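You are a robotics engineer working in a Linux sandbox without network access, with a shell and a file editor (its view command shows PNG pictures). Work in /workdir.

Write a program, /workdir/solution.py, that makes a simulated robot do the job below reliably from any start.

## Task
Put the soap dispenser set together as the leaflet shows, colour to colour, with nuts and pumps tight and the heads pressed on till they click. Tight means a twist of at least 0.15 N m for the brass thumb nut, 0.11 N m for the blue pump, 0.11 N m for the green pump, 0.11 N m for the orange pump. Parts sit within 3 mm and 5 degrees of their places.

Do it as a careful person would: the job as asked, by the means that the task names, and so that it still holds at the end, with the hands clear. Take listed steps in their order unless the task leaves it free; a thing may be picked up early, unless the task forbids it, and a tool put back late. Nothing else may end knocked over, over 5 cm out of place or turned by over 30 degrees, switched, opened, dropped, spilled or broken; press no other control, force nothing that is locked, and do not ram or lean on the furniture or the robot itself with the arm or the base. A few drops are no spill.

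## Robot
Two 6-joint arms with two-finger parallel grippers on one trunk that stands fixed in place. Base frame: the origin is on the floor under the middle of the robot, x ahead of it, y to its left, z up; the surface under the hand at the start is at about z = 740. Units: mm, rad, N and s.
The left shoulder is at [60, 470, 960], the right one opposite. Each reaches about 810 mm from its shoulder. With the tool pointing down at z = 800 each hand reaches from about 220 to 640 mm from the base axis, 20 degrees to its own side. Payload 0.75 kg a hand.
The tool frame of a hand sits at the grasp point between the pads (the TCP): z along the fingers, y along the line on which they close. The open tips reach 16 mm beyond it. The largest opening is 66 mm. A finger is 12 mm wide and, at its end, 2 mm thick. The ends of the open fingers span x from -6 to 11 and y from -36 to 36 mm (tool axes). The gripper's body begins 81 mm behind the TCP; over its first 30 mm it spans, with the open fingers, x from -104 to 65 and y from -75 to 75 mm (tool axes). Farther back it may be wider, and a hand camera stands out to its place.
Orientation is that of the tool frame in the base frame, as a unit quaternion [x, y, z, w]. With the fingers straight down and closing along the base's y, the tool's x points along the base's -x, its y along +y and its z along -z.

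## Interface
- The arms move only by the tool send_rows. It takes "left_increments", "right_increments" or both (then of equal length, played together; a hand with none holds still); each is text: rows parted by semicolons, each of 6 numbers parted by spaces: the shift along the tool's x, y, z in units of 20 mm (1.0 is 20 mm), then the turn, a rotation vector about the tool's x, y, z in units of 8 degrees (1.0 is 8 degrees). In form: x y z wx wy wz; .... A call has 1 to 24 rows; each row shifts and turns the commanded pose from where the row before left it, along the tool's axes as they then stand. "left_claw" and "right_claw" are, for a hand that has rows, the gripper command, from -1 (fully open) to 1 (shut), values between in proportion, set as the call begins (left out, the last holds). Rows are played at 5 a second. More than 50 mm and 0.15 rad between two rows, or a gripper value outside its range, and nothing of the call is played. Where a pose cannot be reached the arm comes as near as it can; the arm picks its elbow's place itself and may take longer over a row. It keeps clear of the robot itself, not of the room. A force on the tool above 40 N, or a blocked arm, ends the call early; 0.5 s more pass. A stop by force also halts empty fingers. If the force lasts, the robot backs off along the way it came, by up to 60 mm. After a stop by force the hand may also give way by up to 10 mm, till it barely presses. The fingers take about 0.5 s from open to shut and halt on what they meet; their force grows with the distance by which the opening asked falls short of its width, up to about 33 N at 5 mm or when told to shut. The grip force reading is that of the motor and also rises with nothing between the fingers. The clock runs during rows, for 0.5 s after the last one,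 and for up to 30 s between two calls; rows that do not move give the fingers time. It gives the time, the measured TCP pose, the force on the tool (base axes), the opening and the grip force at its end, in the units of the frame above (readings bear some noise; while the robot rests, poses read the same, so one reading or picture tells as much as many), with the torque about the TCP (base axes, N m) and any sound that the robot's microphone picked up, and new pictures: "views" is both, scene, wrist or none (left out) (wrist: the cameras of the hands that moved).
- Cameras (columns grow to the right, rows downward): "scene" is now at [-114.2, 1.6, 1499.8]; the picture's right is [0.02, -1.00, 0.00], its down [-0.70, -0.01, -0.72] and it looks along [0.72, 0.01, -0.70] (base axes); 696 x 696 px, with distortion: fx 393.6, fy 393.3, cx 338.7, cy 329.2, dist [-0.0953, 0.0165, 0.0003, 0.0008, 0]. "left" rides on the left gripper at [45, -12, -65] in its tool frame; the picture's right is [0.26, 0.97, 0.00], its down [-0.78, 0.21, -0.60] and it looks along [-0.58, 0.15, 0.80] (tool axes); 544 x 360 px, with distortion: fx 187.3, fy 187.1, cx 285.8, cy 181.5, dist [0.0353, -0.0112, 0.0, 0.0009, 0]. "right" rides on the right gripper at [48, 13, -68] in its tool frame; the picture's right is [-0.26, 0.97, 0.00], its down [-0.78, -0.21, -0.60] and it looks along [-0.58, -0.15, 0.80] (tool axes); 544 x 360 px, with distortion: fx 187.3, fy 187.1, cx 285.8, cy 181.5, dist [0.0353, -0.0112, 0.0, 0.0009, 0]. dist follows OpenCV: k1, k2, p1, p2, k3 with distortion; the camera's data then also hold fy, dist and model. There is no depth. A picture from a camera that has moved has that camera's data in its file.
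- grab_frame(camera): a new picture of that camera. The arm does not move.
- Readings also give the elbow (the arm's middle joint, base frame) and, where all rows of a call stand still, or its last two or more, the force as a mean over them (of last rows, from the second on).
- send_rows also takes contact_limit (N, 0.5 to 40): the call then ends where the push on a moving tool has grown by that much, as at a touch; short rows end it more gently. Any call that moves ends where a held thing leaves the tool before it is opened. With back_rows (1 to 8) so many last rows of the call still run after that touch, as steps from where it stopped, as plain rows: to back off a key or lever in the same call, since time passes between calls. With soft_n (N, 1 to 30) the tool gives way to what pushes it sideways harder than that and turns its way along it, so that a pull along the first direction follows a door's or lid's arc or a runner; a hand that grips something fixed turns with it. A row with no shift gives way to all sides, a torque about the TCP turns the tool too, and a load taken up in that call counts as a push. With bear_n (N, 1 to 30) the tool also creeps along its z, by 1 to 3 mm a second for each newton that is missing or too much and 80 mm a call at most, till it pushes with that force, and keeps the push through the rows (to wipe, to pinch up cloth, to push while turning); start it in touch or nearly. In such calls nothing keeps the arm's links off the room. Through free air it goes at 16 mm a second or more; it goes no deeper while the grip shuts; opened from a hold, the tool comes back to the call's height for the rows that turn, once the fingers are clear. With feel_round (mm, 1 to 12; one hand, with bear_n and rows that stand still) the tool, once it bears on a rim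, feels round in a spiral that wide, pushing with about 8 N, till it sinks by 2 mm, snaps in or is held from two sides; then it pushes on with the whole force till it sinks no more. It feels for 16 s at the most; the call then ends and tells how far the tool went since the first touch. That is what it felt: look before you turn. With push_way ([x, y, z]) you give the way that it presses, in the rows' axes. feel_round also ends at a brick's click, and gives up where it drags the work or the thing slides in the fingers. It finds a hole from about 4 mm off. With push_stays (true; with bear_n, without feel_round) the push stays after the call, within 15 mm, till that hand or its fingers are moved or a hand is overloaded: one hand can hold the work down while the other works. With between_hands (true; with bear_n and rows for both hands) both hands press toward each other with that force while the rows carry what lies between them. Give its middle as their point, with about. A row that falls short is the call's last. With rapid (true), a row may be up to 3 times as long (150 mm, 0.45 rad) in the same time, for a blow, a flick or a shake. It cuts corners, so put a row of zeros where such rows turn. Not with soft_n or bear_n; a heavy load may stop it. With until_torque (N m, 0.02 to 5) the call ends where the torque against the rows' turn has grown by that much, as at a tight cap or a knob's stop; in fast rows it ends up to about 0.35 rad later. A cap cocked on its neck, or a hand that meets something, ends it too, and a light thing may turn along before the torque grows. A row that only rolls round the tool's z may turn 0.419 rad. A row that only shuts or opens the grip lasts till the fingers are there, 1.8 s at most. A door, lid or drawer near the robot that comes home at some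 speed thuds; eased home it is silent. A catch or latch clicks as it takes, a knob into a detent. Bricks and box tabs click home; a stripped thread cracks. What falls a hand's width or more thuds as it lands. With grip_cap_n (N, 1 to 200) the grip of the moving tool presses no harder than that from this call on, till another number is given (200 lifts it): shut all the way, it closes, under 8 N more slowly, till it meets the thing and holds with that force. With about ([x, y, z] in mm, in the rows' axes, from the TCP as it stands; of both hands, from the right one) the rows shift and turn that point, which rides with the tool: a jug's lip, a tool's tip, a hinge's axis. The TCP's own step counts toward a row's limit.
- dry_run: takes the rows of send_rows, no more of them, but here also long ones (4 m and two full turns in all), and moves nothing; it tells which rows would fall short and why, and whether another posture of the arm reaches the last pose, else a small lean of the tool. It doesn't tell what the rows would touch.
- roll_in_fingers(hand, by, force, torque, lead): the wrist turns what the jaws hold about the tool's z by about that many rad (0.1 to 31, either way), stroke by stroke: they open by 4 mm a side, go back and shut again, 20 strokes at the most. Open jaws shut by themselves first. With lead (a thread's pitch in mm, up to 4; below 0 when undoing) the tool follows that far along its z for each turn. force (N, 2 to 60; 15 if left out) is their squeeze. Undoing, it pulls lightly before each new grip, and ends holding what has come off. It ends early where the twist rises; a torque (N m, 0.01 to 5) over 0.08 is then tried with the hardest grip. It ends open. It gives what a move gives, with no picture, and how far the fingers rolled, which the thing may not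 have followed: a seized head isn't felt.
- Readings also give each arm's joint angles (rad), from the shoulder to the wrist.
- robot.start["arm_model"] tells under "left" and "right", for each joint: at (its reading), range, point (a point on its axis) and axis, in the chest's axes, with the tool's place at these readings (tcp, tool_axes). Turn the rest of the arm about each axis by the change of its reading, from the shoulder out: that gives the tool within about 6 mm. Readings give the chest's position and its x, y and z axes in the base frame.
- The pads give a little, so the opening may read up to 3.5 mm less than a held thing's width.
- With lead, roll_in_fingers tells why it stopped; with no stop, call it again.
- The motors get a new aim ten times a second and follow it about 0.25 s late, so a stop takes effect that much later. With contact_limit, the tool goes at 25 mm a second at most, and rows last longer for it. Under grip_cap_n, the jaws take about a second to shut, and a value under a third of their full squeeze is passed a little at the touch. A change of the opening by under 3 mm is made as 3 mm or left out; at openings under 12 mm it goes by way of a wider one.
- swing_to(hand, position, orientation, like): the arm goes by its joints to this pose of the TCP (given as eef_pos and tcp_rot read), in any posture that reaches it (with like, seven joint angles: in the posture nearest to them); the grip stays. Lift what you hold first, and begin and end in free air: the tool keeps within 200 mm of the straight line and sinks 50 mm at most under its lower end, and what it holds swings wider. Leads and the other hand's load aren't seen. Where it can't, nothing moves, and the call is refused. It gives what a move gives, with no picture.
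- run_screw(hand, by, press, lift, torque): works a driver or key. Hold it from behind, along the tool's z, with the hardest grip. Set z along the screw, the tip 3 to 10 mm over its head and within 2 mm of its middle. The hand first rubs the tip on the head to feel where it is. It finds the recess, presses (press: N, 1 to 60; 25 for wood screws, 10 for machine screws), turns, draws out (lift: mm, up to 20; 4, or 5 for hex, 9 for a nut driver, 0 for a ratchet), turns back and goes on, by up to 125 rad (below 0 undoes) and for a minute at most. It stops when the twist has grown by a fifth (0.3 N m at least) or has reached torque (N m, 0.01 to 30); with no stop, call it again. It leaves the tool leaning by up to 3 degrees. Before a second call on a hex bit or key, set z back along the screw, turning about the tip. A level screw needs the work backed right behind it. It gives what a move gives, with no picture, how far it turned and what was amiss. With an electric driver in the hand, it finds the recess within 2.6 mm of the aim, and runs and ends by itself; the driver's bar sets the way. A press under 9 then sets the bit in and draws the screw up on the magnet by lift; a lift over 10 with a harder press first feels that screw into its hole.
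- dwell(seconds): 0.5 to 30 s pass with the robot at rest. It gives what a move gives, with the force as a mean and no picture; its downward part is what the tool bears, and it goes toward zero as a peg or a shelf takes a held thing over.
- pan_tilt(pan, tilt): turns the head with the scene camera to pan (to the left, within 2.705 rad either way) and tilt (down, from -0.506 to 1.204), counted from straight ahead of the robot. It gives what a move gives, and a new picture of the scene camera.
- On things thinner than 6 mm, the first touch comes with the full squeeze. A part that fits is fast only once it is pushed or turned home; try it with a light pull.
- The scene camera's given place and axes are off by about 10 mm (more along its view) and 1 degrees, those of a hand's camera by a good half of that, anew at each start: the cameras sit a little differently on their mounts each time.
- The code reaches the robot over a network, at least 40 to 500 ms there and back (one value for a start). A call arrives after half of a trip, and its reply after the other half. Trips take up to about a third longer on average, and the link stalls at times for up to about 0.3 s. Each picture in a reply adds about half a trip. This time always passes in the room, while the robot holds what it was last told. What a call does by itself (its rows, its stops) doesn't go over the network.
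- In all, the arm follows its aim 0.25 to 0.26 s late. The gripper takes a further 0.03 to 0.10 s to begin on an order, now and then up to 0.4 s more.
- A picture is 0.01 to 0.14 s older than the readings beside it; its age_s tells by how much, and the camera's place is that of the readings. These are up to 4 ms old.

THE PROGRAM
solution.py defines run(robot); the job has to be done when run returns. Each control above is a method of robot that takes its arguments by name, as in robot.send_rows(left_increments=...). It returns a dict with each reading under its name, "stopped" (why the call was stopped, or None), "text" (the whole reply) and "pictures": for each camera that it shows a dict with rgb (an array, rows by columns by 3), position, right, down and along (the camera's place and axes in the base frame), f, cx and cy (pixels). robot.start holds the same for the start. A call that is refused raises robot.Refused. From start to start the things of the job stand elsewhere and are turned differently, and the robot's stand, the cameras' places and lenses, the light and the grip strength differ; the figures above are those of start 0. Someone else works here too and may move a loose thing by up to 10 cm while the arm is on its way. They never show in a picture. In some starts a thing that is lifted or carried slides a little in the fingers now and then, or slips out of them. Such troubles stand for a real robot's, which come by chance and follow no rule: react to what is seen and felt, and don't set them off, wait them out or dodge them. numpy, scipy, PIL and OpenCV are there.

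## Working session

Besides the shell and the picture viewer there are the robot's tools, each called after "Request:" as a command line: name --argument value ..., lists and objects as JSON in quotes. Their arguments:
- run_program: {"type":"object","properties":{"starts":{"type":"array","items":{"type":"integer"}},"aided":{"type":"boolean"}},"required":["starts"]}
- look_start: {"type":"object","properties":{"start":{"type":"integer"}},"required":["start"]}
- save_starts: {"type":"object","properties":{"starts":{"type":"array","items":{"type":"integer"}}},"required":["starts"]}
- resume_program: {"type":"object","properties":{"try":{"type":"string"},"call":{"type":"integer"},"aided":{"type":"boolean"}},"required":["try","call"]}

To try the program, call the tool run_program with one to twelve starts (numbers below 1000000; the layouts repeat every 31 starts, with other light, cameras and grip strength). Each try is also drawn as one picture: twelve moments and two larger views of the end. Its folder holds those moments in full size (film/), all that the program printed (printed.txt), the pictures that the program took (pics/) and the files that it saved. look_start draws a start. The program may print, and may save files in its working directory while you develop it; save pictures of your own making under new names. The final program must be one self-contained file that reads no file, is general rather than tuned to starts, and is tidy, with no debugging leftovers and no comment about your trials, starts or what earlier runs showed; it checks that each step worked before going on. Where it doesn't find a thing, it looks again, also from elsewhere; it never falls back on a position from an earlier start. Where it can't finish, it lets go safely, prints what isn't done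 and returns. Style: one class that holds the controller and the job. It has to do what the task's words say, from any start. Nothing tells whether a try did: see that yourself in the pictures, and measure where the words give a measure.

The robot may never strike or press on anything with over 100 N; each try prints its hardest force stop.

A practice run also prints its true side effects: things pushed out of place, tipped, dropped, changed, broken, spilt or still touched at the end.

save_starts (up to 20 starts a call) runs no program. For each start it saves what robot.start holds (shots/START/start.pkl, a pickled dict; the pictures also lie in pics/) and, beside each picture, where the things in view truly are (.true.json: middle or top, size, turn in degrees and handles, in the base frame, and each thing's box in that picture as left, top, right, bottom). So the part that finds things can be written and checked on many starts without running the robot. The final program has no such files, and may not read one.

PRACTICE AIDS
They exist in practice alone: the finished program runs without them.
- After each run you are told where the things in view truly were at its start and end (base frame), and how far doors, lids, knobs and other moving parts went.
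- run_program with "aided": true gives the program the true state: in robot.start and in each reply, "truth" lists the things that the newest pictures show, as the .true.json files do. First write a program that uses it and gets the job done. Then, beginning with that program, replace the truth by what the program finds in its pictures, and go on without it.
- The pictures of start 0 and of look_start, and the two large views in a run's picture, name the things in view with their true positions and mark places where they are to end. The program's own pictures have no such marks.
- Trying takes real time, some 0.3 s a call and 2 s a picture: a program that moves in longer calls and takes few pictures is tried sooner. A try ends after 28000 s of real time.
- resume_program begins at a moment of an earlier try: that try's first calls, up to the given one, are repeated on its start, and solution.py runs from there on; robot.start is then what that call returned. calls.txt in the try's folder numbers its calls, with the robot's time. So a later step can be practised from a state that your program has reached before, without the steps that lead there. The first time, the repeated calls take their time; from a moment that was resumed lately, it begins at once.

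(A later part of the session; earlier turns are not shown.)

```bash
cd /workdir && cat src/d_plan.py dev/trace.py
```

```text
# ----------------------------------------------------------------- planning

ROBOT_FRONT, ROBOT_DECK = 165.0, 850.0
PARKED = np.array([-0.2, -0.25, 1.6, 0.0, 1.4, 0.0])
STANDOFF, SLACK = 45.0, 12.0
DETOUR, ONWARD_UNKNOWN = 3.0, 25.0
SYMMETRY = {"bottle": 180, "bar": 180, "nut": 10, "pump": 10, "head": 360, "holder": 180, "stand": 180}
LIFT = {"bottle": 45.0, "bar": 45.0, "nut": 30.0, "pump": 115.0, "head": 30.0}
TURNED_WIDTH = {"nut": 24, "pump": 30, "head": 26}
SWEEP = np.array([1.1, 1.0, 0.8, 0.6, 0.7, 0.3])


def clearance(balls, poses, things, floor=TABLE, ample=30.0):
    """For each pose, how far balls that ride on it stay from the table, the robot's deck and the things."""
    points = balls[:, :3] @ poses[:, :3, :3].transpose(0, 2, 1) + poses[:, None, :3, 3]
    radii = balls[:, 3]
    deck = np.maximum(points[..., 0] - ROBOT_FRONT, points[..., 2] - ROBOT_DECK) + 10
    free = np.minimum((np.minimum(points[..., 2] - floor, deck) - radii).min(1), ample)
    low, high = points.min(1) - radii.max() - ample, points.max(1) + radii.max() + ample
    for thing in things:
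        corners = apply(thing.T, thing.shape.corners)
        near = np.flatnonzero((low < corners.max(0)).all(1) & (high > corners.min(0)).all(1) & (free > -4))
        local = apply(inverse(thing.T), points[near])
        outside = np.maximum(thing.shape.low - local, local - thing.shape.high).max(2)
        row, ball = np.nonzero(outside - radii < free[near, None])
        if len(row):
            gaps = np.min([distance_to(piece, local[row, ball]) for piece in thing.shape.pieces], 0)
            np.minimum.at(free, near[row], gaps - radii[ball])
    return free


def grasp(spot, azimuth, tilt, roll, depth=0.0, side=0.0):
    """The tool's pose in a part's frame, from angles in degrees; the pads meet at the spot."""
    axes = rot_z(np.radians(azimuth)) @ rot_x(np.radians(side)) @ tool_axes(0, *np.radians([tilt, roll]))
    return pose(axes, np.array(spot, float) - axes @ (PAD - [0, 0, depth]))


def carried(shape, grip):
    """The balls of a held part in the tool frame."""
    balls = part_balls(shape)
    return np.c_[apply(grip, balls[:, :3]), balls[:, 3]]


def awkwardness(q):
    """A cost of postures near full stretch, a straight wrist or a joint's end; infinite where out of reach."""
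    margin = np.minimum(q - JOINT_LOW, JOINT_HIGH - q)[..., 3:].min(-1)
    cost = (8 * np.maximum(1.0 - q[..., 2], 0) + 8 * np.maximum(0.35 - np.abs(q[..., 4]), 0)
            + 25 * np.maximum(q[..., 1] - 1.1, 0) + 6 * np.maximum(q[..., 2] - 2.45, 0)
            + 15 * np.maximum(0.2 - margin, 0) + 0.6 * (q[..., 4] < 0) + 0.1 * np.abs(q[..., 3]) + 0.05 * np.abs(q[..., 5]))
    return np.nan_to_num(cost, nan=np.inf)


def rate(hand, poses, balls, things, floor=TABLE, least=1.5, near=None):
    """The best posture for each tool pose, and a cost that is infinite where it is out of reach or not free."""
    options = postures(hand, poses)
    costs = awkwardness(options)
    if near is not None:
        costs += 0.3 * np.nan_to_num(np.abs(options - near)[..., 3:].sum(-1))
    row, flip = np.arange(len(poses)), costs.argmin(1)
    cost = costs[row, flip]
    able = np.flatnonzero(np.isfinite(cost))
    for some in np.split(able, np.arange(500, len(able), 500)) if len(able) and things is not None else ():
        room = clearance(balls, poses[some], things, floor)
        cost[some] += np.where(room < least, np.inf, 15 / np.maximum(room + 1, 1))
    return options[row, flip], cost


def raised(hand, q, rise):
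    """A posture like q with the tool higher up, and nearer to the shoulder if it has to be."""
    T = forward(hand, q)
    inward = unit((SHOULDER[hand] - T[:3, 3]) * [1, 1, 0])
    for share in (0, 0.3, 0.7):
        path = joint_path(hand, straight(T, shifted(T, rise * (UP + share * inward)), 25), q)
        if path and path[-1][2] > min(q[2], 0.6):
            return path[-1]
    return np.maximum(q - [0, rise / 450, 0, 0, 0, 0], JOINT_LOW)


def route(hand, start, goal, balls, things, floor=TABLE):
    """Postures to swing through from one to another, no higher than need be; None if there is no free way."""
    def room(stops):
        steps = [np.linspace(a, b, int(np.abs((b - a) * SWEEP).max() / 0.04) + 2) for a, b in zip(stops, stops[1:])]
        return clearance(balls, np.array([forward(hand, q) for q in np.vstack(steps)]), things, floor).min()

    needs = [min(room([q, q]) - 2, 20) for q in (start, goal)]
    if room([start, goal]) >= min(needs) and (min(needs) >= 16 or np.abs(goal - start).max() < 0.3):
        return [goal]
    ends = [[], []]
    for rise in (30, 60, 100, 150, 210, 280):
        for side, q in enumerate((start, goal)):
            high = raised(hand, q, rise)
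            if room([q, high]) >= needs[side]:
                ends[side].append(high)
        for way in ([*ends[0][-1:], goal], [*ends[1][-1:], goal], [*ends[0][-1:], *ends[1][-1:], goal]):
            high = ([start] * (len(way) < 3) + way)[:2 + (len(way) < 3)]
            if len(way) > 1 and room([start] + way) >= min(needs) and room(high) >= 16:
                return way
    return None


def way_out(hand, q, balls, things, ways):
    """Of ways, each a list of shifts from the tool's pose at q, the one with most room; None if none is free."""
    T = forward(hand, q)
    least = min(clearance(balls, T[None], things)[0] - 1.0, 1.0)
    best, most = None, -np.inf
    for rank, shifts in enumerate(ways):
        stops = [T] + [shifted(T, shift) for shift in shifts]
        poses = [step for a, b in zip(stops, stops[1:]) for step in straight(a, b, 7)]
        path = joint_path(hand, poses, q)
        room = clearance(balls, np.array(poses), things)
        if path and room.min() >= least and room[-1] > 6:
            worth = (np.minimum(room, 6).mean() + np.minimum(room, 1).min() + 0.3 * min(room[-1], 18) - 0.1 * rank
                     - 8 * max(0.55 - np.min(path, 0)[2], 0))
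            if worth > most:
                best, most = Record(stops=stops[1:], q=path[-1]), worth
    return best


def ways_back(T):
    """Ways for an empty hand to come to a grasp or to leave it."""
    back = -STANDOFF * T[:3, 2]
    return [[back, back + 25 * UP], [back], [back, 2 * back], [back, back + 60 * UP], [back, 3 * back],
            [back, back + 110 * UP], [back / 2, back / 2 + 60 * UP]]


def ways_up(T):
    """Ways to take a part from where it lies."""
    level = [np.array([np.cos(a), np.sin(a), 0]) for a in np.arange(0, 6.2, np.pi / 4)]
    return ([[50 * UP], [130 * UP], [15 * UP, 15 * UP - 70 * T[:3, 2]], [4 * UP, 4 * UP - 110 * T[:3, 2]]]
            + [[6 * UP, 6 * UP + far * way, 50 * UP + far * way] for far in (25, 70) for way in level])


def aimed_at(target, distance, azimuths, tilts, rolls):
    """Tool poses that point at a target, from angles in degrees."""
    axes = [tool_axes(*np.radians([a, t, r])) for a in azimuths for t in tilts for r in rolls]
    return np.array([pose(R, target - distance * R[:, 2]) for R in axes])


def grasp_rows(kind):
    """The grasps of a kind of thing. Those that can't fit a part serve to fetch it out of a tight place."""
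    def family(spot, width, cost, tilts, azimuths=(0,), skews=(0,), sides=(0,), depths=(0,), fits=-1, wider=0):
        return [Record(pose=grasp(spot, azimuth, tilt, roll + skew, depth, side), width=width, fits=tilt <= fits,
                       opening=width + SLACK + wider + abs(skew) // 4,
                       cost=cost + abs(skew) / 12 + abs(side) / 8 - depth / 3)
                for azimuth in azimuths for tilt in tilts for roll in (0, 180)
                for skew in skews for side in sides for depth in depths]

    def either_way(*azimuths):
        return sorted({(sign * azimuth + half) % 360 for azimuth in azimuths for sign in (1, -1) for half in (0, 180)})

    if kind == "holder":
        return [row for y in (103, -103) for z in (45, 60) for row in family((-8, y, z), 4, 0, range(35, 86, 5), wider=6)]
    if kind == "stand":
        return family((0, POSTS[0], 80), 13, 0, range(40, 81, 10), range(0, 360, 15), wider=6)
    if kind == "bottle":
        return family((0, 0, 109), 22, 0, range(0, 121, 10), range(0, 180, 10), fits=90)
    if kind == "bar":
        return [row for y in (0, -15, 15) for tilt in range(0, 46, 3)
                for row in family((0, y, 3), 42, abs(y) / 5 + tilt / 40, [tilt], [90], depths=(0, -5.5), fits=90)]
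    if kind == "nut":
        return (family((0, 0, 12), 24, 0, range(0, 181, 5), fits=90)
                + family((0, 0, 12), 24, 1, range(20, 56, 5), skews=(-36, -24, -12, 12, 24, 36), depths=(-3,)))
    if kind == "pump":
        across = range(35, 146, 10)
        return (family((0, 0, 9), 30, 0, range(30, 151, 6), fits=90) + family((0, 0, -10), 12, 1.5, across)
                + family((0, 0, 9), 30, 1.5, across, skews=(-28, -14, 14, 28)) + family((0, 0, 35), 8, 5, across)
                + [row for z in (-38, -60, -86) for row in family((0, 0, z), 4, 2 - z / 25, across, skews=range(-40, 41, 20))])
    cap, spout, steep = (0, 0, 17), (25, 0, 18.2), [*range(0, 56, 10), *range(130, 181, 10)]
    return ([row for skew in (0, 10, 20)
             for row in family(cap, 26, skew / 20, range(0, 181, 10), either_way(skew), depths=(0, -3.5), fits=90)]
            + family(cap, 26, 1, steep, either_way(0, 15, 30), sides=(-24, -12, 12, 24), depths=(-1.5,), wider=2)
            + family(cap, 26, 3, steep, either_way(33, 46), depths=(0, -3.5), wider=12)
            + family((11.2, 0, 18), 48, 5, steep, either_way(90, 75), depths=(-2,))
            + family(spout, 10, 4, steep, either_way(0, 15, 30), depths=(-3,), wider=2)
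            + family((0, 0, 5), 16, 0, range(110, 181, 10), either_way(60, 75, 90))
            + family((23, 0, 18.2), 6, -9, [0], range(-30, 211, 15), sides=[90], fits=90))


def table_of(kind, rows):
    """Grasps as arrays, each in all the turns that leave the thing the same.

    For fitting, those cost least in which the camera looks past the part at what lies below it.
    """
    spins = np.array([pose(rot_z(np.radians(turn))) for turn in range(0, 360, SYMMETRY[kind])])
    poses, widths, openings, costs, fits = (np.array([vars(row)[key] for row in rows])
                                            for key in ("pose", "width", "opening", "cost", "fits"))
    past_part = 30 + np.degrees(np.arctan2(-poses[:, 2, 0], -poses[:, 2, 2]))
    fitting = np.where(fits, 0.08 * np.clip(40 - past_part, 0, 50) + 0.1 * np.maximum(past_part - 75, 0), np.inf)
    return Record(poses=spins[None] @ poses[:, None], widths=widths, openings=openings, costs=costs, fitting=fitting)


@lru_cache(maxsize=None)
def grasp_table(kind):
    """The grasps of a kind of thing that the open hand can take up."""
    aloft = Record(shape=next(shape for shape in SHAPES.values() if shape.kind == kind), T=pose(None, (2000, 0, 2000)))

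    def room(row, gap, *backs):
        poses = np.array([aloft.T @ row.pose @ pose(None, -back * UP) for back in backs])
        return clearance(hand_balls(gap), poses, [aloft]).min()

    return table_of(kind, [row for row in grasp_rows(kind) if room(row, row.opening, 0, 10, 25) > 1.5
                           and (row.opening > row.width + SLACK or room(row, row.width, 0) > 1.5 * row.fits - 2.5)])


def hold_costs(hand, table, T, things, lift=12.0, extra=0.0, near=None):
    """Cost and posture of each grasp of a thing at a pose, with room to draw back and lift. Without things, by reach."""
    tools = T @ table.poses
    cost, q = np.full(tools.shape[:2], np.inf), np.zeros(tools.shape[:2] + (6,))
    corners = np.array([(x, y, z, 1) for x, side, z in ((-110, 18, -98), (62, 20, -74), (0, 70, -80)) for y in (side, -side)])
    able = ((tools[..., 2, :] @ corners.T).min(-1) > TABLE + 8) & np.isfinite(table.costs + extra)[:, None]
    for opening in np.unique(table.openings[able.any(1)]):
        some = able & (table.openings == opening)[:, None]
        q[some], cost[some] = rate(hand, tools[some], hand_balls(opening), things, near=near)
        for away in () if things is None else (tools @ pose(None, -25 * UP), pose(None, lift * UP) @ tools):
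            some &= np.isfinite(cost)
            if some.any():
                cost[some] = 0.75 * cost[some] + 0.25 * rate(hand, away[some], hand_balls(opening), things, least=0.5)[1]
    row, spin = np.arange(len(cost)), cost.argmin(1)
    return cost[row, spin] + extra, q[row, spin]


def pick_cost(shape, T, things):
    table = grasp_table(shape.kind)
    return min(hold_costs(hand, table, T, things, extra=table.costs)[0].min() for hand in HANDS)


def fitting_costs(shape, goals, things):
    """For each hand and grasp, the cost of fitting a part at the best of its goals, given as (cost, pose)."""
    table = grasp_table(shape.kind)
    return {hand: table.costs + np.min([cost + hold_costs(hand, table, T, things, LIFT[shape.kind], table.fitting)[0]
                                        for cost, T in goals], 0) for hand in HANDS}


def free_places(shape, T, things, area):
    """Poses in which a part that is at T could be laid down among the things, each with a cost."""
    spots = level_grid(*WORKSPACE, TABLE, 35).reshape(-1, 3)
    spots = spots[(spots[:, :2] @ area[:, :2].T + area[:, 2]).max(1) < 0]
    rests = [RESTING[shape.kind][2 if shape.kind == "head" else 0]]
    if shape.kind in ("nut", "head") and lean(T) > 45:
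        rests = rests + RESTING[shape.kind][-2 if shape.kind == "head" else -1:]
    places = []
    for rest in rests:
        span = SYMMETRY[shape.kind] if rest[2, 2] > 0.99 else 360
        poses = np.array([pose(rot_z(turn), spot) @ rest for spot in spots for turn in np.radians(np.arange(0, span, 45))])
        room = clearance(part_balls(shape), poses, things, floor=0, ample=60)
        best = np.argsort(-room + 0.06 * np.abs(poses[:, 1, 3]))[:400]
        places += [((60 - room[k]) / 30, poses[k]) for k in best if room[k] > 14]
    return places


def stopovers(shape, places, holds, fittings, things):
    """Of places to lay a part down, some that one of the holds can reach, with the cost of fitting it from there."""
    table = grasp_table(shape.kind)

    def onward(place, among):
        return min(ONWARD_UNKNOWN, *(hold_costs(hand, table, place, among, extra=fittings[hand])[0].min() for hand in HANDS))

    rough = []
    for cost, place in places:
        there = min(hold_costs(hand, grasps, place, None, extra=extra)[0].min() for hand, grasps, extra in holds)
        if np.isfinite(there):
            rough.append((cost + there + onward(place, None), cost, place))
    rough.sort(key=lambda entry: entry[0])
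    return [(cost + onward(place, things), place) for _, cost, place in rough[:12] + rough[12:120:6]]


def moves_of(hand, table, costs, q, T):
    return [Record(cost=costs[k], hand=hand, q=q[k], T=T, width=table.widths[k], opening=table.openings[k],
                   fits=np.isfinite(table.fitting[k])) for k in np.flatnonzero(np.isfinite(costs))]


def pick_moves(shape, T, goals, things, later, area):
    """Ways to take a part toward its goals. With later things given, it is only to be set aside for that time."""
    table = grasp_table(shape.kind)
    picks = {hand: hold_costs(hand, table, T, things) for hand in HANDS}
    fittings = fitting_costs(shape, goals, later or things)
    moves = [move for hand, (costs, q) in picks.items() if not later
             for move in moves_of(hand, table, costs + fittings[hand], q, T)]
    holds = []
    for hand, (costs, _) in picks.items():
        costs = costs + table.costs
        if np.isfinite(costs).any():
            holds.append((hand, table, np.where(costs < np.sort(costs)[:120][-1] + 1e-6, costs, np.inf)))
    if holds and shape is not BAR and not any(move.cost < DETOUR + 3 for move in moves):
        stops = stopovers(shape, free_places(shape, T, things + (later or []), area), holds, fittings, later or things)
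        for hand, _, extra in holds if stops else ():
            costs = np.min([cost + hold_costs(hand, table, place, things, 40, extra)[0] for cost, place in stops], 0)
            moves += moves_of(hand, table, DETOUR + costs, picks[hand][1], T)
    return moves


def put_moves(hand, hold, goals, things, lift, extra=0.0):
    """Ways to bring a part that is in a hold to one of its goals."""
    moves = []
    for cost, T in goals:
        costs, q = hold_costs(hand, hold, T, things, lift, cost + extra)
        moves += moves_of(hand, hold, costs, q, forward(hand, q[0]) @ inverse(hold.poses[0, 0]))
    return moves


def turn_moves(shape, T, angles, things):
    """Ways to turn an upright part in one stroke, by as much as can be of one of some angles."""
    table = grasp_table(shape.kind)
    rows = np.flatnonzero(np.isfinite(table.fitting) & (table.widths == TURNED_WIDTH[shape.kind]))
    rows, spins = (index.ravel() for index in np.meshgrid(rows, np.arange(0, table.poses.shape[1], 2)))
    grasps = table.poses[rows, spins]
    slant = table.costs[rows] + 1.5 / np.maximum(-grasps[:, 2, 2], 0.01) ** 2
    moves = []
    for hand, angle in ((hand, angle) for hand in HANDS for angle in angles):
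        turns = np.linspace(0, angle, int(abs(angle) / 0.17) + 2)
        tools = T @ np.array([pose(rot_z(turn)) for turn in turns])[:, None] @ grasps
        q = postures(hand, tools.reshape(-1, 4, 4)).reshape(len(turns), -1, 2, 6)
        costs = awkwardness(q)
        steps = np.cumprod((costs < 5) & (np.abs(np.diff(q, axis=0, prepend=q[:1])).max(-1) < 0.45), 0).sum(0)
        worst = np.take_along_axis(np.maximum.accumulate(costs), np.maximum(steps - 1, 0)[None], 0)[0]
        rough = slant[:, None] + 0.6 * worst + 2.5 * np.abs(angle - turns[steps - 1]) / max(abs(angles[0]) / 4, 0.6)
        rough[steps < 2] = np.inf
        for k, flip in zip(*np.unravel_index(np.argsort(rough, None)[:60], rough.shape)):
            room = clearance(hand_balls(table.openings[rows[k]]), tools[:steps[k, flip], k], things) if steps[k, flip] else []
            free = int(np.cumprod(np.array(room) > 2).sum())
            if free > 1:
                short = abs(turns[steps[k, flip] - 1] - turns[free - 1]) / max(abs(angles[0]) / 4, 0.6)
                moves.append(Record(cost=rough[k, flip] + 2.5 * short + 10 / room[:free].min(), hand=hand, T=T,
                                    q=q[0, k, flip], width=table.widths[rows[k]], opening=table.openings[rows[k]],
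                                    fits=True, angle=turns[free - 1]))
    return moves


def first_free(moves, shape, things, lifted=True):
    """The first of the moves whose grasp can be got at and, if it is to be lifted, left again with the thing."""
    for move in moves[:150]:
        tool = forward(move.hand, move.q)
        move.grasp = inverse(move.T) @ tool
        move.entry = way_out(move.hand, move.q, hand_balls(move.opening), things + [Record(shape=shape, T=move.T)],
                             ways_back(tool))
        if move.entry and lifted:
            laden = np.vstack([hand_balls(move.width), carried(shape, inverse(move.grasp))])
            move.lift = way_out(move.hand, move.q, laden, things, ways_up(tool))
        if move.entry and (not lifted or move.lift):
            return move
    return None


def sweeps_clear(fixture, goal, things):
    """Whether a fixture that is dragged to a goal keeps off the things that don't ride on it."""
    away = pose(None, (1000, 0, 0))
    backs = np.array([away @ inverse(T) for T in [fixture.T] + straight(fixture.T, goal, 12)])
    for thing in things:
        if not rides_on(fixture, thing):
            room = clearance(part_balls(thing.shape), backs @ thing.T, [Record(shape=fixture.shape, T=away)], floor=-99)
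            if room.min() < min(room[0] - 1, 4):
                return False
    return True


def rides_on(fixture, thing):
    return ground([fixture], apply(thing.T, thing.shape.middle)) > TABLE


def drag_goals(fixture, far, turns, things, area):
    """Poses, so far away and turned by so many degrees, to which a fixture can be dragged past the things."""
    goals = [shifted(turned_about(fixture.T, fixture.T[:3, 3], np.radians(turn)), way)
             for way in (ring(far, far, 0, sides=12) if far else [0]) for turn in turns]
    return [goal for goal in goals if (area[:, :2] @ goal[:2, 3] + area[:, 2]).max() < 70 and sweeps_clear(fixture, goal, things)]


def drag_moves(fixture, goal, things):
    """Grasps with which an arm can drag a fixture to a goal."""
    table = grasp_table(fixture.shape.kind)
    moves = []
    for hand in HANDS:
        costs, q = hold_costs(hand, table, fixture.T, things)
        for move in sorted(moves_of(hand, table, costs, q, fixture.T), key=lambda move: move.cost)[:25]:
            hold = inverse(fixture.T) @ forward(hand, move.q)
            poses = [T @ hold for T in straight(fixture.T, goal, 12)]
            path = joint_path(hand, poses, move.q)
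            room = clearance(hand_balls(move.opening), np.array(poses), things).min()
            if path and room > 4:
                move.cost += awkwardness(np.array(path)).max() + 15 / room
                moves.append(move)
    return moves



import pickle, time, traceback, base64, zlib
np.set_printoptions(suppress=True,linewidth=200,precision=1)
_print=print; _tf=open('trace.txt','w')
def print(*a,**k):
    _print(*[('SETBACK %s'%x if isinstance(x,Exception) else x) for x in a],file=_tf,flush=True)
STATE=globals().get('STATE'); STOP=globals().get('STOP'); TRIES=globals().get('TRIES',1); SHOTS=globals().get('SHOTS',())
SHN={id(v):k for k,v in {**SHAPES,'leaflet':LEAFLET,'rest':REST}.items()}
SHI={**SHAPES,'leaflet':LEAFLET,'rest':REST}
LOG=[]; CTX=['']; FITS=[]
def tname(n):
    c,k=(n.split()+[''])[:2]
    return {'bottle':c+' dispenser bottle','nut':'brass thumb nut','head':c+' pump head'}.get(k,{'stand':'dispenser stand','rest':'bar rest'}.get(n,n))
def wrapfit(f,tag):
    def g(views,shape,*a,**k):
        fit=f(views,shape,*a,**k)
        if CTX[0]: FITS.append((tag,fit.share,fit.swell))
        if CTX[0] and ('all' in SHOTS or shape.kind in SHOTS or (fit.share<.4 and CTX[0]!='near')):
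            v=views if tag=='grip' else views[-1]; c=Record(**vars(v)); c.layers={}; c.match=None; c.rgb=v.rgb.clip(0,255).round().astype('uint8')
            LOG.append(dict(tag=tag,ctx=CTX[0],view=c,shape=SHN.get(id(shape),'stand'),T=fit.T,share=fit.share,args=[x for x in a if isinstance(x,np.ndarray)],time=CTX[1]))
        return fit
    return g
fit_grip=wrapfit(fit_grip,'grip'); _fit_part=fit_part
class Stop(Exception): pass
class Dev(Assembler):
    def __init__(s,robot):
        super().__init__(robot); s.truth=[]; s.t0=time.time(); s.depth=0; s.calls=0
        if STATE:
            d=pickle.loads(zlib.decompress(base64.b64decode(STATE)))
            for t in d['things'].values(): t.shape=SHI[t.shape]
            vars(s).update(d)
            for t in s.things.values(): t.T[:3,:3]=Rotation.from_matrix(t.T[:3,:3]).as_matrix()
    def p(s,*a): print('%4.0f'%s.reading['time'],' '*s.depth+str(a[0]),*a[1:],flush=True)
    def note(s,r):
        if r.get('truth'): s.truth=r['truth']
        if 'time' in r:
            ex=[l for l in r['text'].split('\n') if ('leant' in l or 'heard' in l or 'touch' in l)]
            if ex: print('     !',*ex)
        return super().note(r)
    def true(s,name,near=None):
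        c=[t for t in s.truth if t['name']==tname(name)]
        if not c: return None
        near=s.things[name].T[:3,3] if near is None else near
        return min(c,key=lambda t:np.linalg.norm(np.array(t['centre'])-near))
    def err(s,name):
        t=s.true(name)
        if t is None: return '?'
        th=s.things[name]; sh=STAND if th.shape.kind=='stand' else th.shape
        return '%s l%.0f/%s'%(apply(th.T,(sh.low+sh.high)/2)-t['centre'],lean(th.T),t['tilt'])
    def rel(s,name):
        t,st=s.true(name),s.true('stand')
        if t is None or st is None: return '?'
        R=rot_z(np.radians(st['yaw']+90)); return '%s yaw %s tilt %s stand %s %s'%(R.T@(np.array(t['centre'])-st['centre'])+[0,-SEATS[name][0],63],t['yaw']-st['yaw'],t['tilt'],st['centre'][:2],st['yaw'])
    def checkpoint(s,tag):
        d={k:v for k,v in vars(s).items() if k not in('robot','reading','truth','t0','depth','calls')}
        d['things']={k:Record(**{**vars(t),'shape':SHN[id(t.shape)]}) for k,t in s.things.items()}
        pickle.dump(d,open('state_%07.1f_%s.pkl'%(s.reading['time'],tag.replace(' ','_')),'wb'))
    def measure_grip(s,hand,view):
        CTX[:]=['grip',s.reading['time']]; a=s.arms[hand]; g=a.grip; n=a.held; FITS.append(('',0,0))
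        try: super().measure_grip(hand,view)
        finally:
            CTX[0]=''; d=to_vector(pose(None,-PAD)@a.grip@inverse(g)@pose(None,PAD))
            s.p('grip %.2f/%.1f gap %.1f'%(*FITS[-1][1:],s.gap(hand)),'d',d[:3],np.degrees(d[3:]).round(),'err',s.err(n))
    def refit(s,name,views,*a,**k):
        global fit_part
        CTX[:]=['near' if name!=getattr(s,'subject','') and name!='stand' else 'refit',s.reading['time']]; fit_part=wrapfit(_fit_part,'part'); T=s.things[name].T
        try: ok=super().refit(name,views,*a,**k)
        finally: CTX[0]=''; fit_part=_fit_part
        if not getattr(s,'quiet',0) or not ok.seen: s.p('refit',name,'%.2f/%.1f'%FITS[-1][1:],'d',s.things[name].T[:3,3]-T[:3,3],'err',s.err(name))
        return ok
    def peck(s,hand,goal,*a):
        super().peck(hand,goal,*a); n=s.arms[hand].held
        s.p('peck',(s.tool(hand)@s.arms[hand].grip)[:3,3]-s.seat_of(n)[:3,3])
    def swing_round(s,hand,axis,angle,*a,**o):
        r=super().swing_round(hand,axis,angle,*a,**o)
        if 'until_torque' in o and (s.reading['stopped'] or o['until_torque']>SNUG) or not s.quiet or 0: s.p('turn %.0f/%.0f %s gap %.1f/%.0f'%(np.degrees(r),np.degrees(angle),o.get('until_torque',''),s.gap(hand),s.reading[hand+'_finger_force']),s.rel(s.subject),(s.true(s.subject.split()[0]+' bottle') or {}).get('yaw',''))
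        return r
    def attempt(s,step,*a):
        tag=step.__name__+' '+(a[0] if a and isinstance(a[0],str) else '')
        if s.things and not (s.fitted and 'keep' in tag) and not (a and a[0] in s.done): s.checkpoint(tag)
        if STOP and STOP in tag: raise Stop
        if TRIES==1: return step(*a)
        return super().attempt(step,*a)
    def search(s,name):
        try: super().search(name)
        except Setback as e:
            s.nf=getattr(s,'nf',0)+('to be found' in str(e))
            if s.nf>1: print(e); raise Stop
            raise
        s.p('found',name,s.err(name))
    def recover(s):
        s.checkpoint('recover'); super().recover()
    def survey(s):
        if not s.homes: super().survey()
    def keep_in_reach(s,name):
        if not s.fitted: super().keep_in_reach(name)
    def fit(s,name):
        if name not in s.done: super().fit(name); s.p('DONE',name,s.rel(name),'bottle',(s.true(name.split()[0]+' bottle') or {}).get('yaw',''),'real %.0f'%(time.time()-s.t0))
def mv(m): return '%s c%.0f w%d tilt%.0f e%.2f%s'%(m.hand,m.cost,m.width,180-lean(forward(m.hand,m.q)),m.q[2],' turn%.0f'%np.degrees(m.angle) if hasattr(m,'angle') else '')
def traced(name):
    f=getattr(Dev,name)
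    def g(s,*a,**k):
        s.p(name.upper(),*[x if isinstance(x,(str,int)) else mv(x) for x in a if isinstance(x,(str,int)) or hasattr(x,'cost')]); s.depth+=1
        if a and isinstance(a[0],str) and a[0] in s.things: s.subject=a[0]
        q=getattr(s,'quiet',0); s.quiet=name=='tighten'
        try: return f(s,*a,**k)
        finally: s.depth-=1; s.quiet=q
    g.__name__=name; setattr(Dev,name,g)
for n in ('peek','reach_for','seat','lay_down','tighten','press_on','face_front','search','make_way','recover','leave','press','drag','put_back'):
    if hasattr(Dev,n): traced(n)
def run(robot):
    x=Dev(robot)
    try: x.work()
    except Stop: pass
    except Exception: print(''.join(traceback.format_exc().splitlines(True)[-9:]))
    finally:
        _print(len(x.done),'done; real %.0f'%(time.time()-x.t0)); x.checkpoint('end'); pickle.dump(LOG[-150:],open('log.pkl','wb'))
```

```bash
cd /workdir && awk '/^ *[0-9]+ /{t=$1} t>1950' runs/052_start63/trace.txt | cut -c1-170 | tail -75
```

```text
1993  LEAVE left green head
1997   refit stand 0.72/0.2 d [-0.1 -0.3 -1.3] err [3.  1.  1.2] l0/0
1997   refit green head 0.75/0.2 d [ 0.7  0.3 -1.5] err [2.2 2.4 0.3] l2/0
1997 DONE green head [-11.   -0.4 154. ] yaw 1.0 tilt 0 stand [431.0, 114.0] -87.0 bottle -86.0 real 2405
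1997 REACH_FOR orange head right c3 w26 tilt29 e1.90
2006  refit orange head 0.81/0.0 d [ 0.9  0.1 -0.6] err [4.5 1.5 1. ] l1/0
2008  refit orange head 0.86/0.0 d [-0.2 -0.   0. ] err [4.4 1.4 1. ] l1/0
2008  refit pump holder 0.00/0.0 d [0. 0. 0.] err [8.5 3.8 0.1] l0/0
2012 grip 0.73/0.5 gap 24.3 d [ 0.1 -0.1  0.1] [-1.  1. -1.] err [ 4.2  2.1 -0. ] l2/0
2015 grip 0.85/0.5 gap 24.3 d [-0.   0.1  0.1] [-0.  0. -1.] err [4.  1.7 0.9] l2/0
2015 SEAT orange head right c1 w26 tilt31 e1.01
2019  grip 0.81/0.7 gap 24.3 d [0.2 0.2 0.1] [-0.  1. -0.] err [ 2.5  3.9 -0.4] l1/2
2019  refit stand 0.18/-0.0 d [0. 0. 0.] err [3.  1.  1.2] l0/0
2019  refit orange pump 0.84/-0.1 d [-0.8  1.4 -2.1] err [ 1.5  3.  -1. ] l0/0
2022  grip 0.75/0.5 gap 24.3 d [-0.2 -0.3 -0.1] [ 0. -1.  1.] err [2.9 3.3 0.3] l0/3
2022  refit stand 0.52/-0.3 d [-0.7  1.  -0.3] err [2.  1.9 0.8] l0/0
2022  refit orange pump 0.91/-0.5 d [ 0.7 -1.2  2.1] err [1.1 2.6 0.7] l1/0
2024  peck [-2.8  4.4  1.4]
2028  peck [-0.7 -0.9 -1. ]
2029 PRESS_ON orange head
2029  PRESS right 25
2032  PRESS right 30
     ! heard: snap
2037 FACE_FRONT orange head
2038  grip 0.49/0.3 gap 24.3 d [-0.1 -0.1  0.3] [0. 0. 0.] err [ 3.1  3.6 -0.4] l0/3
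2038  refit stand 0.61/0.1 d [ 0.3 -0.1 -0.6] err [2.3 1.8 0.2] l0/0
2040  turn -7/-7  gap 24.3/32 [-13.6  -2.4 155. ] yaw -6.0 tilt 3 stand [431.0, 114.0] -87.0 -92.0
2041  grip 0.48/0.3 gap 24.3 d [ 0.  0. -0.] [-0.  0. -0.] err [ 3.1  3.  -0.8] l0/3
2041  refit stand 0.58/-0.0 d [-0.1  0.1  0.2] err [2.1 1.9 0.4] l0/0
2044  turn 12/12  gap 24.3/33 [-13.8  -5.4 154. ] yaw 5.0 tilt 3 stand [431.0, 114.0] -87.0 -81.0
2045  grip 0.47/0.3 gap 24.3 d [-0.1 -0.   0. ] [-0. -0. -0.] err [ 3.4  3.7 -0.8] l0/3
2045  refit stand 0.60/0.1 d [-0.2  0.1 -0.3] err [2.  2.  0.1] l0/0
2048  turn -5/-5  gap 24.3/34 [-12.7  -4.5 155. ] yaw 1.0 tilt 3 stand [431.0, 114.0] -87.0 -85.0
2048  grip 0.47/0.3 gap 24.3 d [ 0. -0. -0.] [0. 0. 0.] err [ 2.8  3.4 -0.2] l0/3
2048  refit stand 0.59/0.2 d [ 0.1 -0.1  0.3] err [2.1 1.8 0.4] l0/0
2053  LEAVE right orange head
2056   refit stand 0.61/-0.1 d [-0.4  0.7 -0.1] err [1.7 2.6 0.3] l0/0
2056   refit orange head 0.65/-0.6 d [ 1.2  3.5 -0.3] err [0.7 2.9 1.6] l1/1
2056 DONE orange head [ -9.4   0.4 153. ] yaw 1.0 tilt 1 stand [431.0, 114.0] -87.0 bottle -85.0 real 2500
2060 PUT_BACK pump holder
2060 PUT_BACK stand
2060  DRAG stand left c4 w13 tilt80 e1.58
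2060   REACH_FOR stand left c4 w13 tilt80 e1.58
2065    refit stand 0.36/0.9 d [-3.2 -2.8  0.9] err [-1.5 -0.3  1.2] l0/0
2065    refit rest 0.20/-0.1 d [0. 0. 0.] err [ 1.8 -3.3  0.2] l0/0
2069   grip 0.00/0.0 gap 13.7 d [ 0. -0.  0.] [0. 0. 0.] err [-2.5  0.7  1.2] l0/0
2076   refit stand 0.31/0.6 d [0. 0. 0.] err [13.1  1.   2.1] l0/0
2076   SEARCH orange bottle
2114    refit stand 0.14/0.0 d [0. 0. 0.] err [13.1  1.   2.1] l0/0
2114    refit orange bottle 0.07/-0.2 d [0. 0. 0.] err [19.5 -0.   2.6] l0/0
2114    refit orange bottle 0.10/-0.3 d [0. 0. 0.] err [18.2  0.   2.8] l1/0
2188    refit stand 0.14/0.0 d [0. 0. 0.] err ?
2188    refit orange bottle 0.07/-0.2 d [0. 0. 0.] err [19.5 -0.   2.6] l0/0
2188    refit orange bottle 0.10/-0.3 d [0. 0. 0.] err [18.2  0.   2.8] l1/0
2274    refit stand 0.14/0.0 d [0. 0. 0.] err ?
2274    refit orange bottle 0.07/-0.2 d [0. 0. 0.] err [19.5 -0.   2.6] l0/0
2274    refit orange bottle 0.10/-0.3 d [0. 0. 0.] err [18.2  0.   2.8] l1/0
SETBACK the orange bottle is not to be found
2274 RECOVER
2278  SEARCH neck bar
2323   refit stand 0.16/-0.3 d [0. 0. 0.] err [13.1  1.   2.1] l0/0
2323   refit neck bar 0.22/0.1 d [0. 0. 0.] err [13.4  2.1  2.3] l0/0
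2323   refit neck bar 0.22/-0.1 d [0. 0. 0.] err [13.3  1.9  2.3] l0/0
2323   found neck bar [ -21.3   -1.2 -106.2] l0/0
2323  SEARCH blue bottle
2344   refit stand 0.21/-0.3 d [0. 0. 0.] err [13.1  1.   2.1] l0/0
2344   refit blue bottle 0.19/-0.3 d [0. 0. 0.] err [5.7 2.  2. ] l0/0
2344   refit blue bottle 0.17/-0.1 d [0. 0. 0.] err [5.8 1.7 3. ] l0/0
2414   refit stand 0.14/0.6 d [0. 0. 0.] err ?
2414   refit blue bottle 0.11/-0.0 d [0. 0. 0.] err [5.7 2.  2. ] l0/0
2414   refit blue bottle 0.11/-0.0 d [0. 0. 0.] err [5.8 1.7 3. ] l0/0
2500   refit stand 0.14/0.6 d [0. 0. 0.] err ?
2500   refit blue bottle 0.11/-0.0 d [0. 0. 0.] err [5.7 2.  2. ] l0/0
2500   refit blue bottle 0.11/-0.0 d [0. 0. 0.] err [5.8 1.7 3. ] l0/0
SETBACK the blue bottle is not to be found
```

View /workdir/runs/052_start63/film.png

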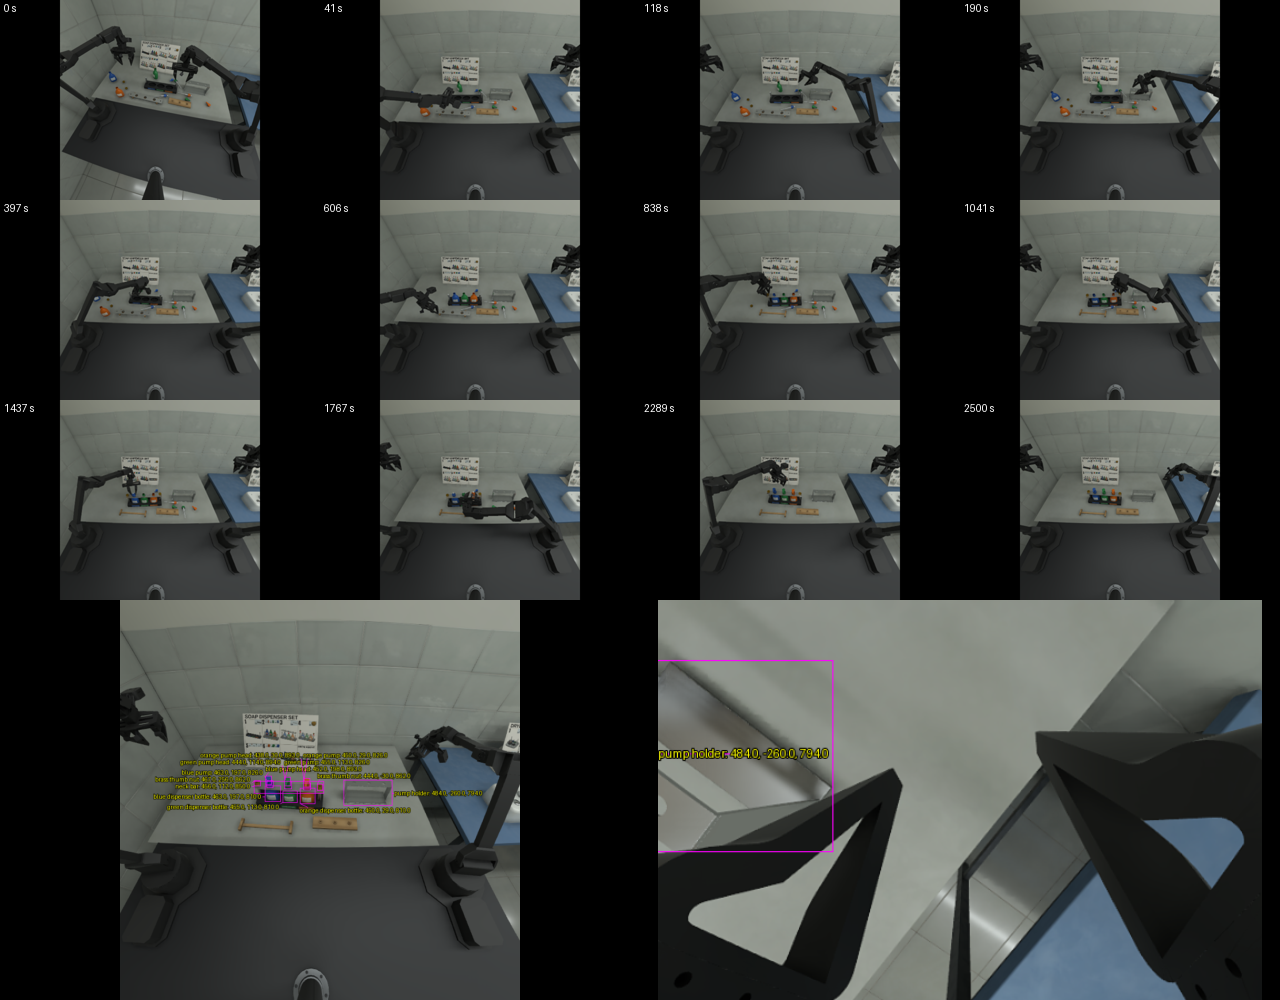

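```bash
cd /workdir && awk '/^ *[0-9]+ /{t=$1} t<520' runs/052_start63/trace.txt | cut -c1-150 | head -90
```

```text
 201 MAKE_WAY green pump
 201  DRAG pump holder right c2 w4 tilt45 e2.23
 201   REACH_FOR pump holder right c2 w4 tilt45 e2.23
 235    refit pump holder 0.74/-0.1 d [1.2 0.1 0.1] err [4.2 3.4 0.7] l0/0
 238    refit pump holder 0.68/-0.1 d [ 0.   0.3 -0.2] err [4.3 3.7 0.5] l0/0
 238    refit orange pump 0.00/0.0 d [0. 0. 0.] err [ 3.   2.9 -0.7] l88/88
 243   grip 0.00/0.0 gap 2.7 d [-0. -0.  0.] [0. 0. 0.] err [4.3 2.7 0.5] l0/0
 252   refit pump holder 0.76/-0.1 d [ 1.4 -0.   0. ] err [4.5 3.4 0.6] l0/0
 252 MAKE_WAY blue head
 252  REACH_FOR green pump right c15 w30 tilt33 e0.86
 265   refit green pump 0.89/0.0 d [ 0.6  0.7 -3.5] err [ 3.1  4.2 -1.9] l88/88
 268   refit green pump 0.94/0.0 d [-0.5 -0.4  1.4] err [ 2.6  3.7 -0.3] l89/88
 268   refit stand 0.30/0.3 d [0. 0. 0.] err [ 2.1  2.7 -0.2] l0/0
 268   refit blue head 0.78/-0.5 d [-0.9 -0.1  0.9] err [1.8 3.3 1.8] l0/0
 272  grip 0.89/0.4 gap 29.3 d [-1.  -0.2  0.7] [-0. -1. -0.] err [ 2.9  4.1 -1.1] l88/88
 277  grip 0.54/0.3 gap 29.3 d [-0.3 -0.1  0.4] [-0.  0.  0.] err [ 3.7  4.6 -0.8] l88/88
 277  LAY_DOWN right c12 w30 tilt31 e2.27
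 285   grip 0.55/0.5 gap 29.3 d [-0.1 -0.1  0.3] [ 0.  0. -0.] err [ 5.1  1.6 -0.6] l88/89
 294   SEARCH green pump
 310    found green pump [4.1 2.2 0.4] l88/88
 310 MAKE_WAY blue head
 310  DRAG stand left c1 w13 tilt40 e1.25
 310   REACH_FOR stand left c1 w13 tilt40 e1.25
 320    refit stand 0.69/0.6 d [ 4.9 -1.3  0.6] err [6.9 1.3 0.4] l0/0
 322    refit stand 0.71/0.5 d [-1.   0.5  1.1] err [5.9 1.9 1.6] l0/0
 322    refit blue pump 0.00/0.0 d [0. 0. 0.] err [1.5 2.7 0.2] l89/88
 326   grip 0.00/0.0 gap 13.7 d [ 0.  0. -0.] [0. 0. 0.] err [5.9 1.9 1.6] l0/0
 333   refit stand 0.67/0.5 d [ 6.  -0.3 -1. ] err [7.2 1.2 0.4] l0/0
 333 MAKE_WAY blue head
 333  DRAG stand left c1 w13 tilt40 e1.28
 333   REACH_FOR stand left c1 w13 tilt40 e1.28
 339    refit stand 0.68/0.3 d [ 0.9 -0.6 -0.4] err [ 8.1  0.5 -0. ] l0/0
 341    refit stand 0.72/0.5 d [-2.   1.2  2.2] err [6.2 1.8 2.2] l0/0
 341    refit blue pump 0.00/0.0 d [0. 0. 0.] err [1.5 2.7 0.2] l89/88
 345   grip 0.00/0.0 gap 13.7 d [0. 0. 0.] [0. 0. 0.] err [5.2 1.8 2.2] l0/0
 352   refit stand 0.65/0.3 d [ 5.1 -0.8 -2. ] err [7.6 0.7 0.2] l0/0
 352 MAKE_WAY blue head
 352  DRAG stand left c1 w13 tilt40 e1.29
 352   REACH_FOR stand left c1 w13 tilt40 e1.29
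 358    refit stand 0.72/0.2 d [-0.1 -1.3 -0. ] err [ 7.5 -0.6  0.2] l0/0
 360    refit stand 0.73/0.1 d [-1.7  2.   2.6] err [6.  1.5 2.8] l0/0
 360    refit blue pump 0.00/0.0 d [0. 0. 0.] err [1.5 2.7 0.2] l89/88
 366   grip 0.00/0.0 gap 13.7 d [0. 0. 0.] [0. 0. 0.] err [5.  1.5 2.8] l0/0
 373   refit stand 0.73/0.2 d [ 4.8 -1.3 -1.6] err [6.7 0.  0.7] l0/0
SETBACK the blue head can't be got at
 373 RECOVER
 377 MAKE_WAY blue head
 377  DRAG stand left c1 w13 tilt40 e1.15
 377   REACH_FOR stand left c1 w13 tilt40 e1.15
 384    refit stand 0.54/0.0 d [-5.8  2.1 -1.2] err [ 1.2  2.1 -0.6] l0/0
 386    refit stand 0.58/0.1 d [-0.2 -0.5  0.9] err [1.1 1.6 0.3] l0/0
 386    refit blue pump 0.00/0.0 d [0. 0. 0.] err [1.5 2.7 0.2] l89/88
 392   grip 0.00/0.0 gap 13.7 d [-0. -0. -0.] [0. 0. 0.] err [1.1 1.6 0.3] l0/0
 399   refit stand 0.52/0.1 d [ 1.6  0.2 -1.2] err [ 0.4  2.6 -0.4] l0/0
 399 MAKE_WAY blue head
 399  DRAG stand left c1 w13 tilt40 e1.20
 399   REACH_FOR stand left c1 w13 tilt40 e1.20
 404    refit stand 0.53/0.1 d [ 0.4 -0.5 -0.1] err [ 0.8  2.1 -0.5] l0/0
 407    refit stand 0.58/0.3 d [-0.1 -0.3  0.7] err [0.8 1.8 0.3] l0/0
 407    refit blue pump 0.00/0.0 d [0. 0. 0.] err [1.5 2.7 0.2] l89/88
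 411   grip 0.00/0.0 gap 13.7 d [-0. -0.  0.] [0. 0. 0.] err [0.8 1.8 0.3] l0/0
 418   refit stand 0.55/0.3 d [ 6.6  0.5 -1.6] err [0.4 2.3 0.1] l0/0
 418 MAKE_WAY blue head
 418  DRAG stand left c1 w13 tilt40 e1.12
 418   REACH_FOR stand left c1 w13 tilt40 e1.12
 427    refit stand 0.41/0.2 d [ 6.2  0.4 -0.4] err [ 6.4  2.7 -0.2] l0/0
 429    refit stand 0.42/0.3 d [ 0.6 -0.1  0. ] err [ 7.   2.7 -0.2] l0/0
 429    refit blue pump 0.26/-0.4 d [0. 0. 0.] err [1.5 2.7 0.2] l89/88
 433   grip 0.00/0.0 gap 13.7 d [ 0. -0. -0.] [0. 0. 0.] err [ 7.   2.7 -0.2] l0/0
 440   refit stand 0.41/0.2 d [ 6.  -0.4  0.3] err [ 6.6  2.6 -0.4] l0/0
 440 MAKE_WAY blue head
 440  DRAG stand left c1 w13 tilt40 e1.23
 440   REACH_FOR stand left c1 w13 tilt40 e1.23
 449    refit stand 0.52/0.1 d [-5.5 -0.4 -0.2] err [ 1.3  2.1 -0.5] l0/0
 451    refit stand 0.55/0.3 d [-0.4 -0.4  0.4] err [ 1.   1.7 -0.2] l0/0
 451    refit blue pump 0.00/0.0 d [0. 0. 0.] err [1.5 2.7 0.2] l89/88
 451    refit rest 0.39/-0.2 d [-2.8  4.8 -0.7] err [-1.6  6.5  0.3] l0/0
 456   grip 0.00/0.0 gap 13.7 d [-0. -0.  0.] [0. 0. 0.] err [ 1.   1.7 -0.2] l0/0
 463   refit stand 0.51/0.1 d [-1.   0.8 -1. ] err [ 0.6  2.6 -0.5] l0/0
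SETBACK the blue head can't be got at
 463 RECOVER
 466 REACH_FOR orange bottle left c1 w22 tilt20 e2.28
 474  refit orange bottle 0.83/0.2 d [-3.6 -1.9 -0.1] err [-2.8 -0.7  2.1] l0/0
 476  refit orange bottle 0.86/0.2 d [-0.5  0.4 -0.8] err [-3.2 -0.4  1.4] l0/0
 476  refit neck bar 0.00/0.0 d [0. 0. 0.] err [1.2 1.7 1. ] l0/0
 476  refit right nut 0.00/0.0 d [0. 0. 0.] err [-5.2  2.5  0.5] l0/0
 480 grip 0.74/-0.3 gap 19.8 d [-1.2  0.2  0.8] [-0.  1. -1.] err [-3.  -0.1  1. ] l1/0
 483 grip 0.80/-0.3 gap 19.8 d [-0.7  0.2  0.8] [-0.  0. -0.] err [-3.7  0.3  0. ] l1/0
 483 SEAT orange bottle left c1 w22 tilt21 e1.25
 490  grip 0.74/-0.4 gap 19.8 d [ 0.5 -0.1 -0.1] [ 0.  0. -0.] err [3.8 3.  3.2] l0/1
```

```bash
cd /workdir && for r in 62 70; do echo == $r; grep -E 'DONE|DRAG|PUT_BACK' runs/052_start$r/trace.txt | cut -c1-150; done; grep -A14 'PRESS_ON blue' runs/052_start64/trace.txt | cut -c1-150; grep 'DONE' runs/052_start64/trace.txt | tail -3
```

```text
== 62
 178  DRAG pump holder right c2 w4 tilt50 e1.78
 274 DONE orange bottle [ 0.  0. 70.] yaw 5.0 tilt 0 stand [568.0, 50.0] -90.0 bottle -85.0 real 377
 309 DONE green bottle [ 0.  0. 70.] yaw 184.0 tilt 0 stand [568.0, 50.0] -90.0 bottle 94.0 real 411
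 343 DONE blue bottle [ 0.  0. 70.] yaw 181.0 tilt 0 stand [568.0, 50.0] -90.0 bottle 91.0 real 445
 379 DONE neck bar [ -1.   1. 110.] yaw 0.0 tilt 0 stand [568.0, 50.0] -90.0 bottle  real 480
 740 DONE left nut [ -0.7  -0.1 122. ] yaw -94.0 tilt 0 stand [541.0, 55.0] -81.0 bottle  real 901
1147 DONE right nut [  0.7   0.1 122. ] yaw -42.0 tilt 0 stand [541.0, 55.0] -81.0 bottle  real 1413
1312 DONE blue pump [-0.7  0.2 86. ] yaw 116.0 tilt 0 stand [541.0, 54.0] -81.0 bottle 94.0 real 1633
1526 DONE green pump [ 1.  -0.2 86. ] yaw 91.0 tilt 0 stand [541.0, 54.0] -81.0 bottle 94.0 real 1910
1744 DONE orange pump [ 0.8  0.8 86. ] yaw 74.0 tilt 0 stand [541.0, 54.0] -81.0 bottle -85.0 real 2209
1844 DONE blue head [-11.9  -0.1 153. ] yaw 2.0 tilt 0 stand [541.0, 54.0] -81.0 bottle 100.0 real 2340
1941 DONE green head [-11.    0.7 154. ] yaw 1.0 tilt 0 stand [541.0, 54.0] -81.0 bottle 100.0 real 2467
2066 DONE orange head [-10.3   0.6 154. ] yaw 1.0 tilt 1 stand [541.0, 54.0] -81.0 bottle -81.0 real 2630
2070 PUT_BACK pump holder
2070  DRAG pump holder right c2 w4 tilt50 e1.59
2093  PUT_BACK pump holder
== 70
 217  DRAG stand right c1 w13 tilt40 e1.21
 597 DONE orange bottle [ 1.  -1.1 70. ] yaw 185.0 tilt 0 stand [514.0, -43.0] -88.0 bottle 97.0 real 619
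 640 DONE green bottle [-0. -1. 70.] yaw -1.0 tilt 0 stand [514.0, -43.0] -88.0 bottle -89.0 real 660
 678 DONE blue bottle [-0.1 -0.9 70. ] yaw 2.0 tilt 0 stand [514.0, -43.0] -88.0 bottle -86.0 real 699
 773 DONE neck bar [ -1.1  -2.  110. ] yaw 0.0 tilt 0 stand [514.0, -43.0] -88.0 bottle  real 834
1117 DONE left nut [ -0.1  -0.2 122. ] yaw 93.0 tilt 0 stand [504.0, -40.0] -84.0 bottle  real 1159
1476 DONE right nut [ -0.8   0.7 122. ] yaw 101.0 tilt 0 stand [509.0, -40.0] -82.0 bottle  real 1651
1722 DONE blue pump [ 0.8 -0.3 86. ] yaw 133.0 tilt 0 stand [509.0, -40.0] -82.0 bottle -87.0 real 1948
1738  DRAG pump holder right c2 w4 tilt65 e2.29
2234 DONE green pump [ 0.1  1.  86. ] yaw 71.0 tilt 0 stand [509.0, -40.0] -82.0 bottle -87.0 real 2537
2585 DONE orange pump [ 0.2  0.1 86. ] yaw 201.0 tilt 0 stand [509.0, -40.0] -82.0 bottle 93.0 real 2899
2731 DONE blue head [-11.2   0.4 154. ] yaw 0.0 tilt 1 stand [509.0, -40.0] -82.0 bottle -82.0 real 3065
2731  DRAG pump holder right c1 w4 tilt45 e1.89
3012 DONE green head [-11.2  -0.4 153. ] yaw 1.0 tilt 1 stand [509.0, -40.0] -82.0 bottle -83.0 real 3469
3074 DONE orange head [-11.8   0.8 153. ] yaw 0.0 tilt 1 stand [509.0, -40.0] -82.0 bottle 97.0 real 3553
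3078 PUT_BACK stand
3078 PUT_BACK pump holder
3078  DRAG pump holder right c5 w4 tilt45 e1.33
3108  PUT_BACK pump holder
1799 PRESS_ON blue head
1799  PRESS right 25
1802  PRESS right 30
     ! heard: snap
1807 FACE_FRONT blue head
1808  grip 0.65/0.5 gap 24.4 d [-0.7  0.  -0.1] [-0. -9. -0.] err [-1.9  2.7 -1.4] l9/8
1808  refit stand 0.55/-0.3 d [-0.2 -0.1 -0.1] err [-4.4  2.2 -0.3] l0/0
1812  LEAVE right blue head
1816   refit stand 0.34/-0.1 d [0. 0. 0.] err [-4.4  2.2 -0.3] l0/0
1816   refit blue head 0.78/-0.1 d [ 2.7  2.  -0.2] err [-3.4  1.5 -0.4] l4/5
1816  REACH_FOR blue head left c2 w26 tilt0 e1.13 turn132
1824   refit stand 0.67/0.4 d [ 1.7 -0.2  0.4] err [-2.8  2.   0.1] l0/0
1824   refit blue head 0.68/-0.1 d [-0.9 -1.1 -1.7] err [-2.4  0.6 -3.4] l0/5
1826   refit stand 0.68/0.4 d [ 0.2 -0.2 -0.2] err [-2.6  1.8 -0.1] l0/0
1826   refit blue head 0.68/0.0 d [-0.1 -0.7 -0.7] err [-2.5 -0.2 -4.5] l0/5
1853 DONE blue head [-10.5  -0.2 156. ] yaw -1.0 tilt 5 stand [462.0, 49.0] -91.0 bottle -92.0 real 2250
1975 DONE green head [-13.   -0.2 153. ] yaw -1.0 tilt 1 stand [462.0, 49.0] -91.0 bottle -91.0 real 2397
2061 DONE orange head [-12.5  -0.2 153. ] yaw -1.0 tilt 0 stand [462.0, 49.0] -91.0 bottle -93.0 real 2512
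```

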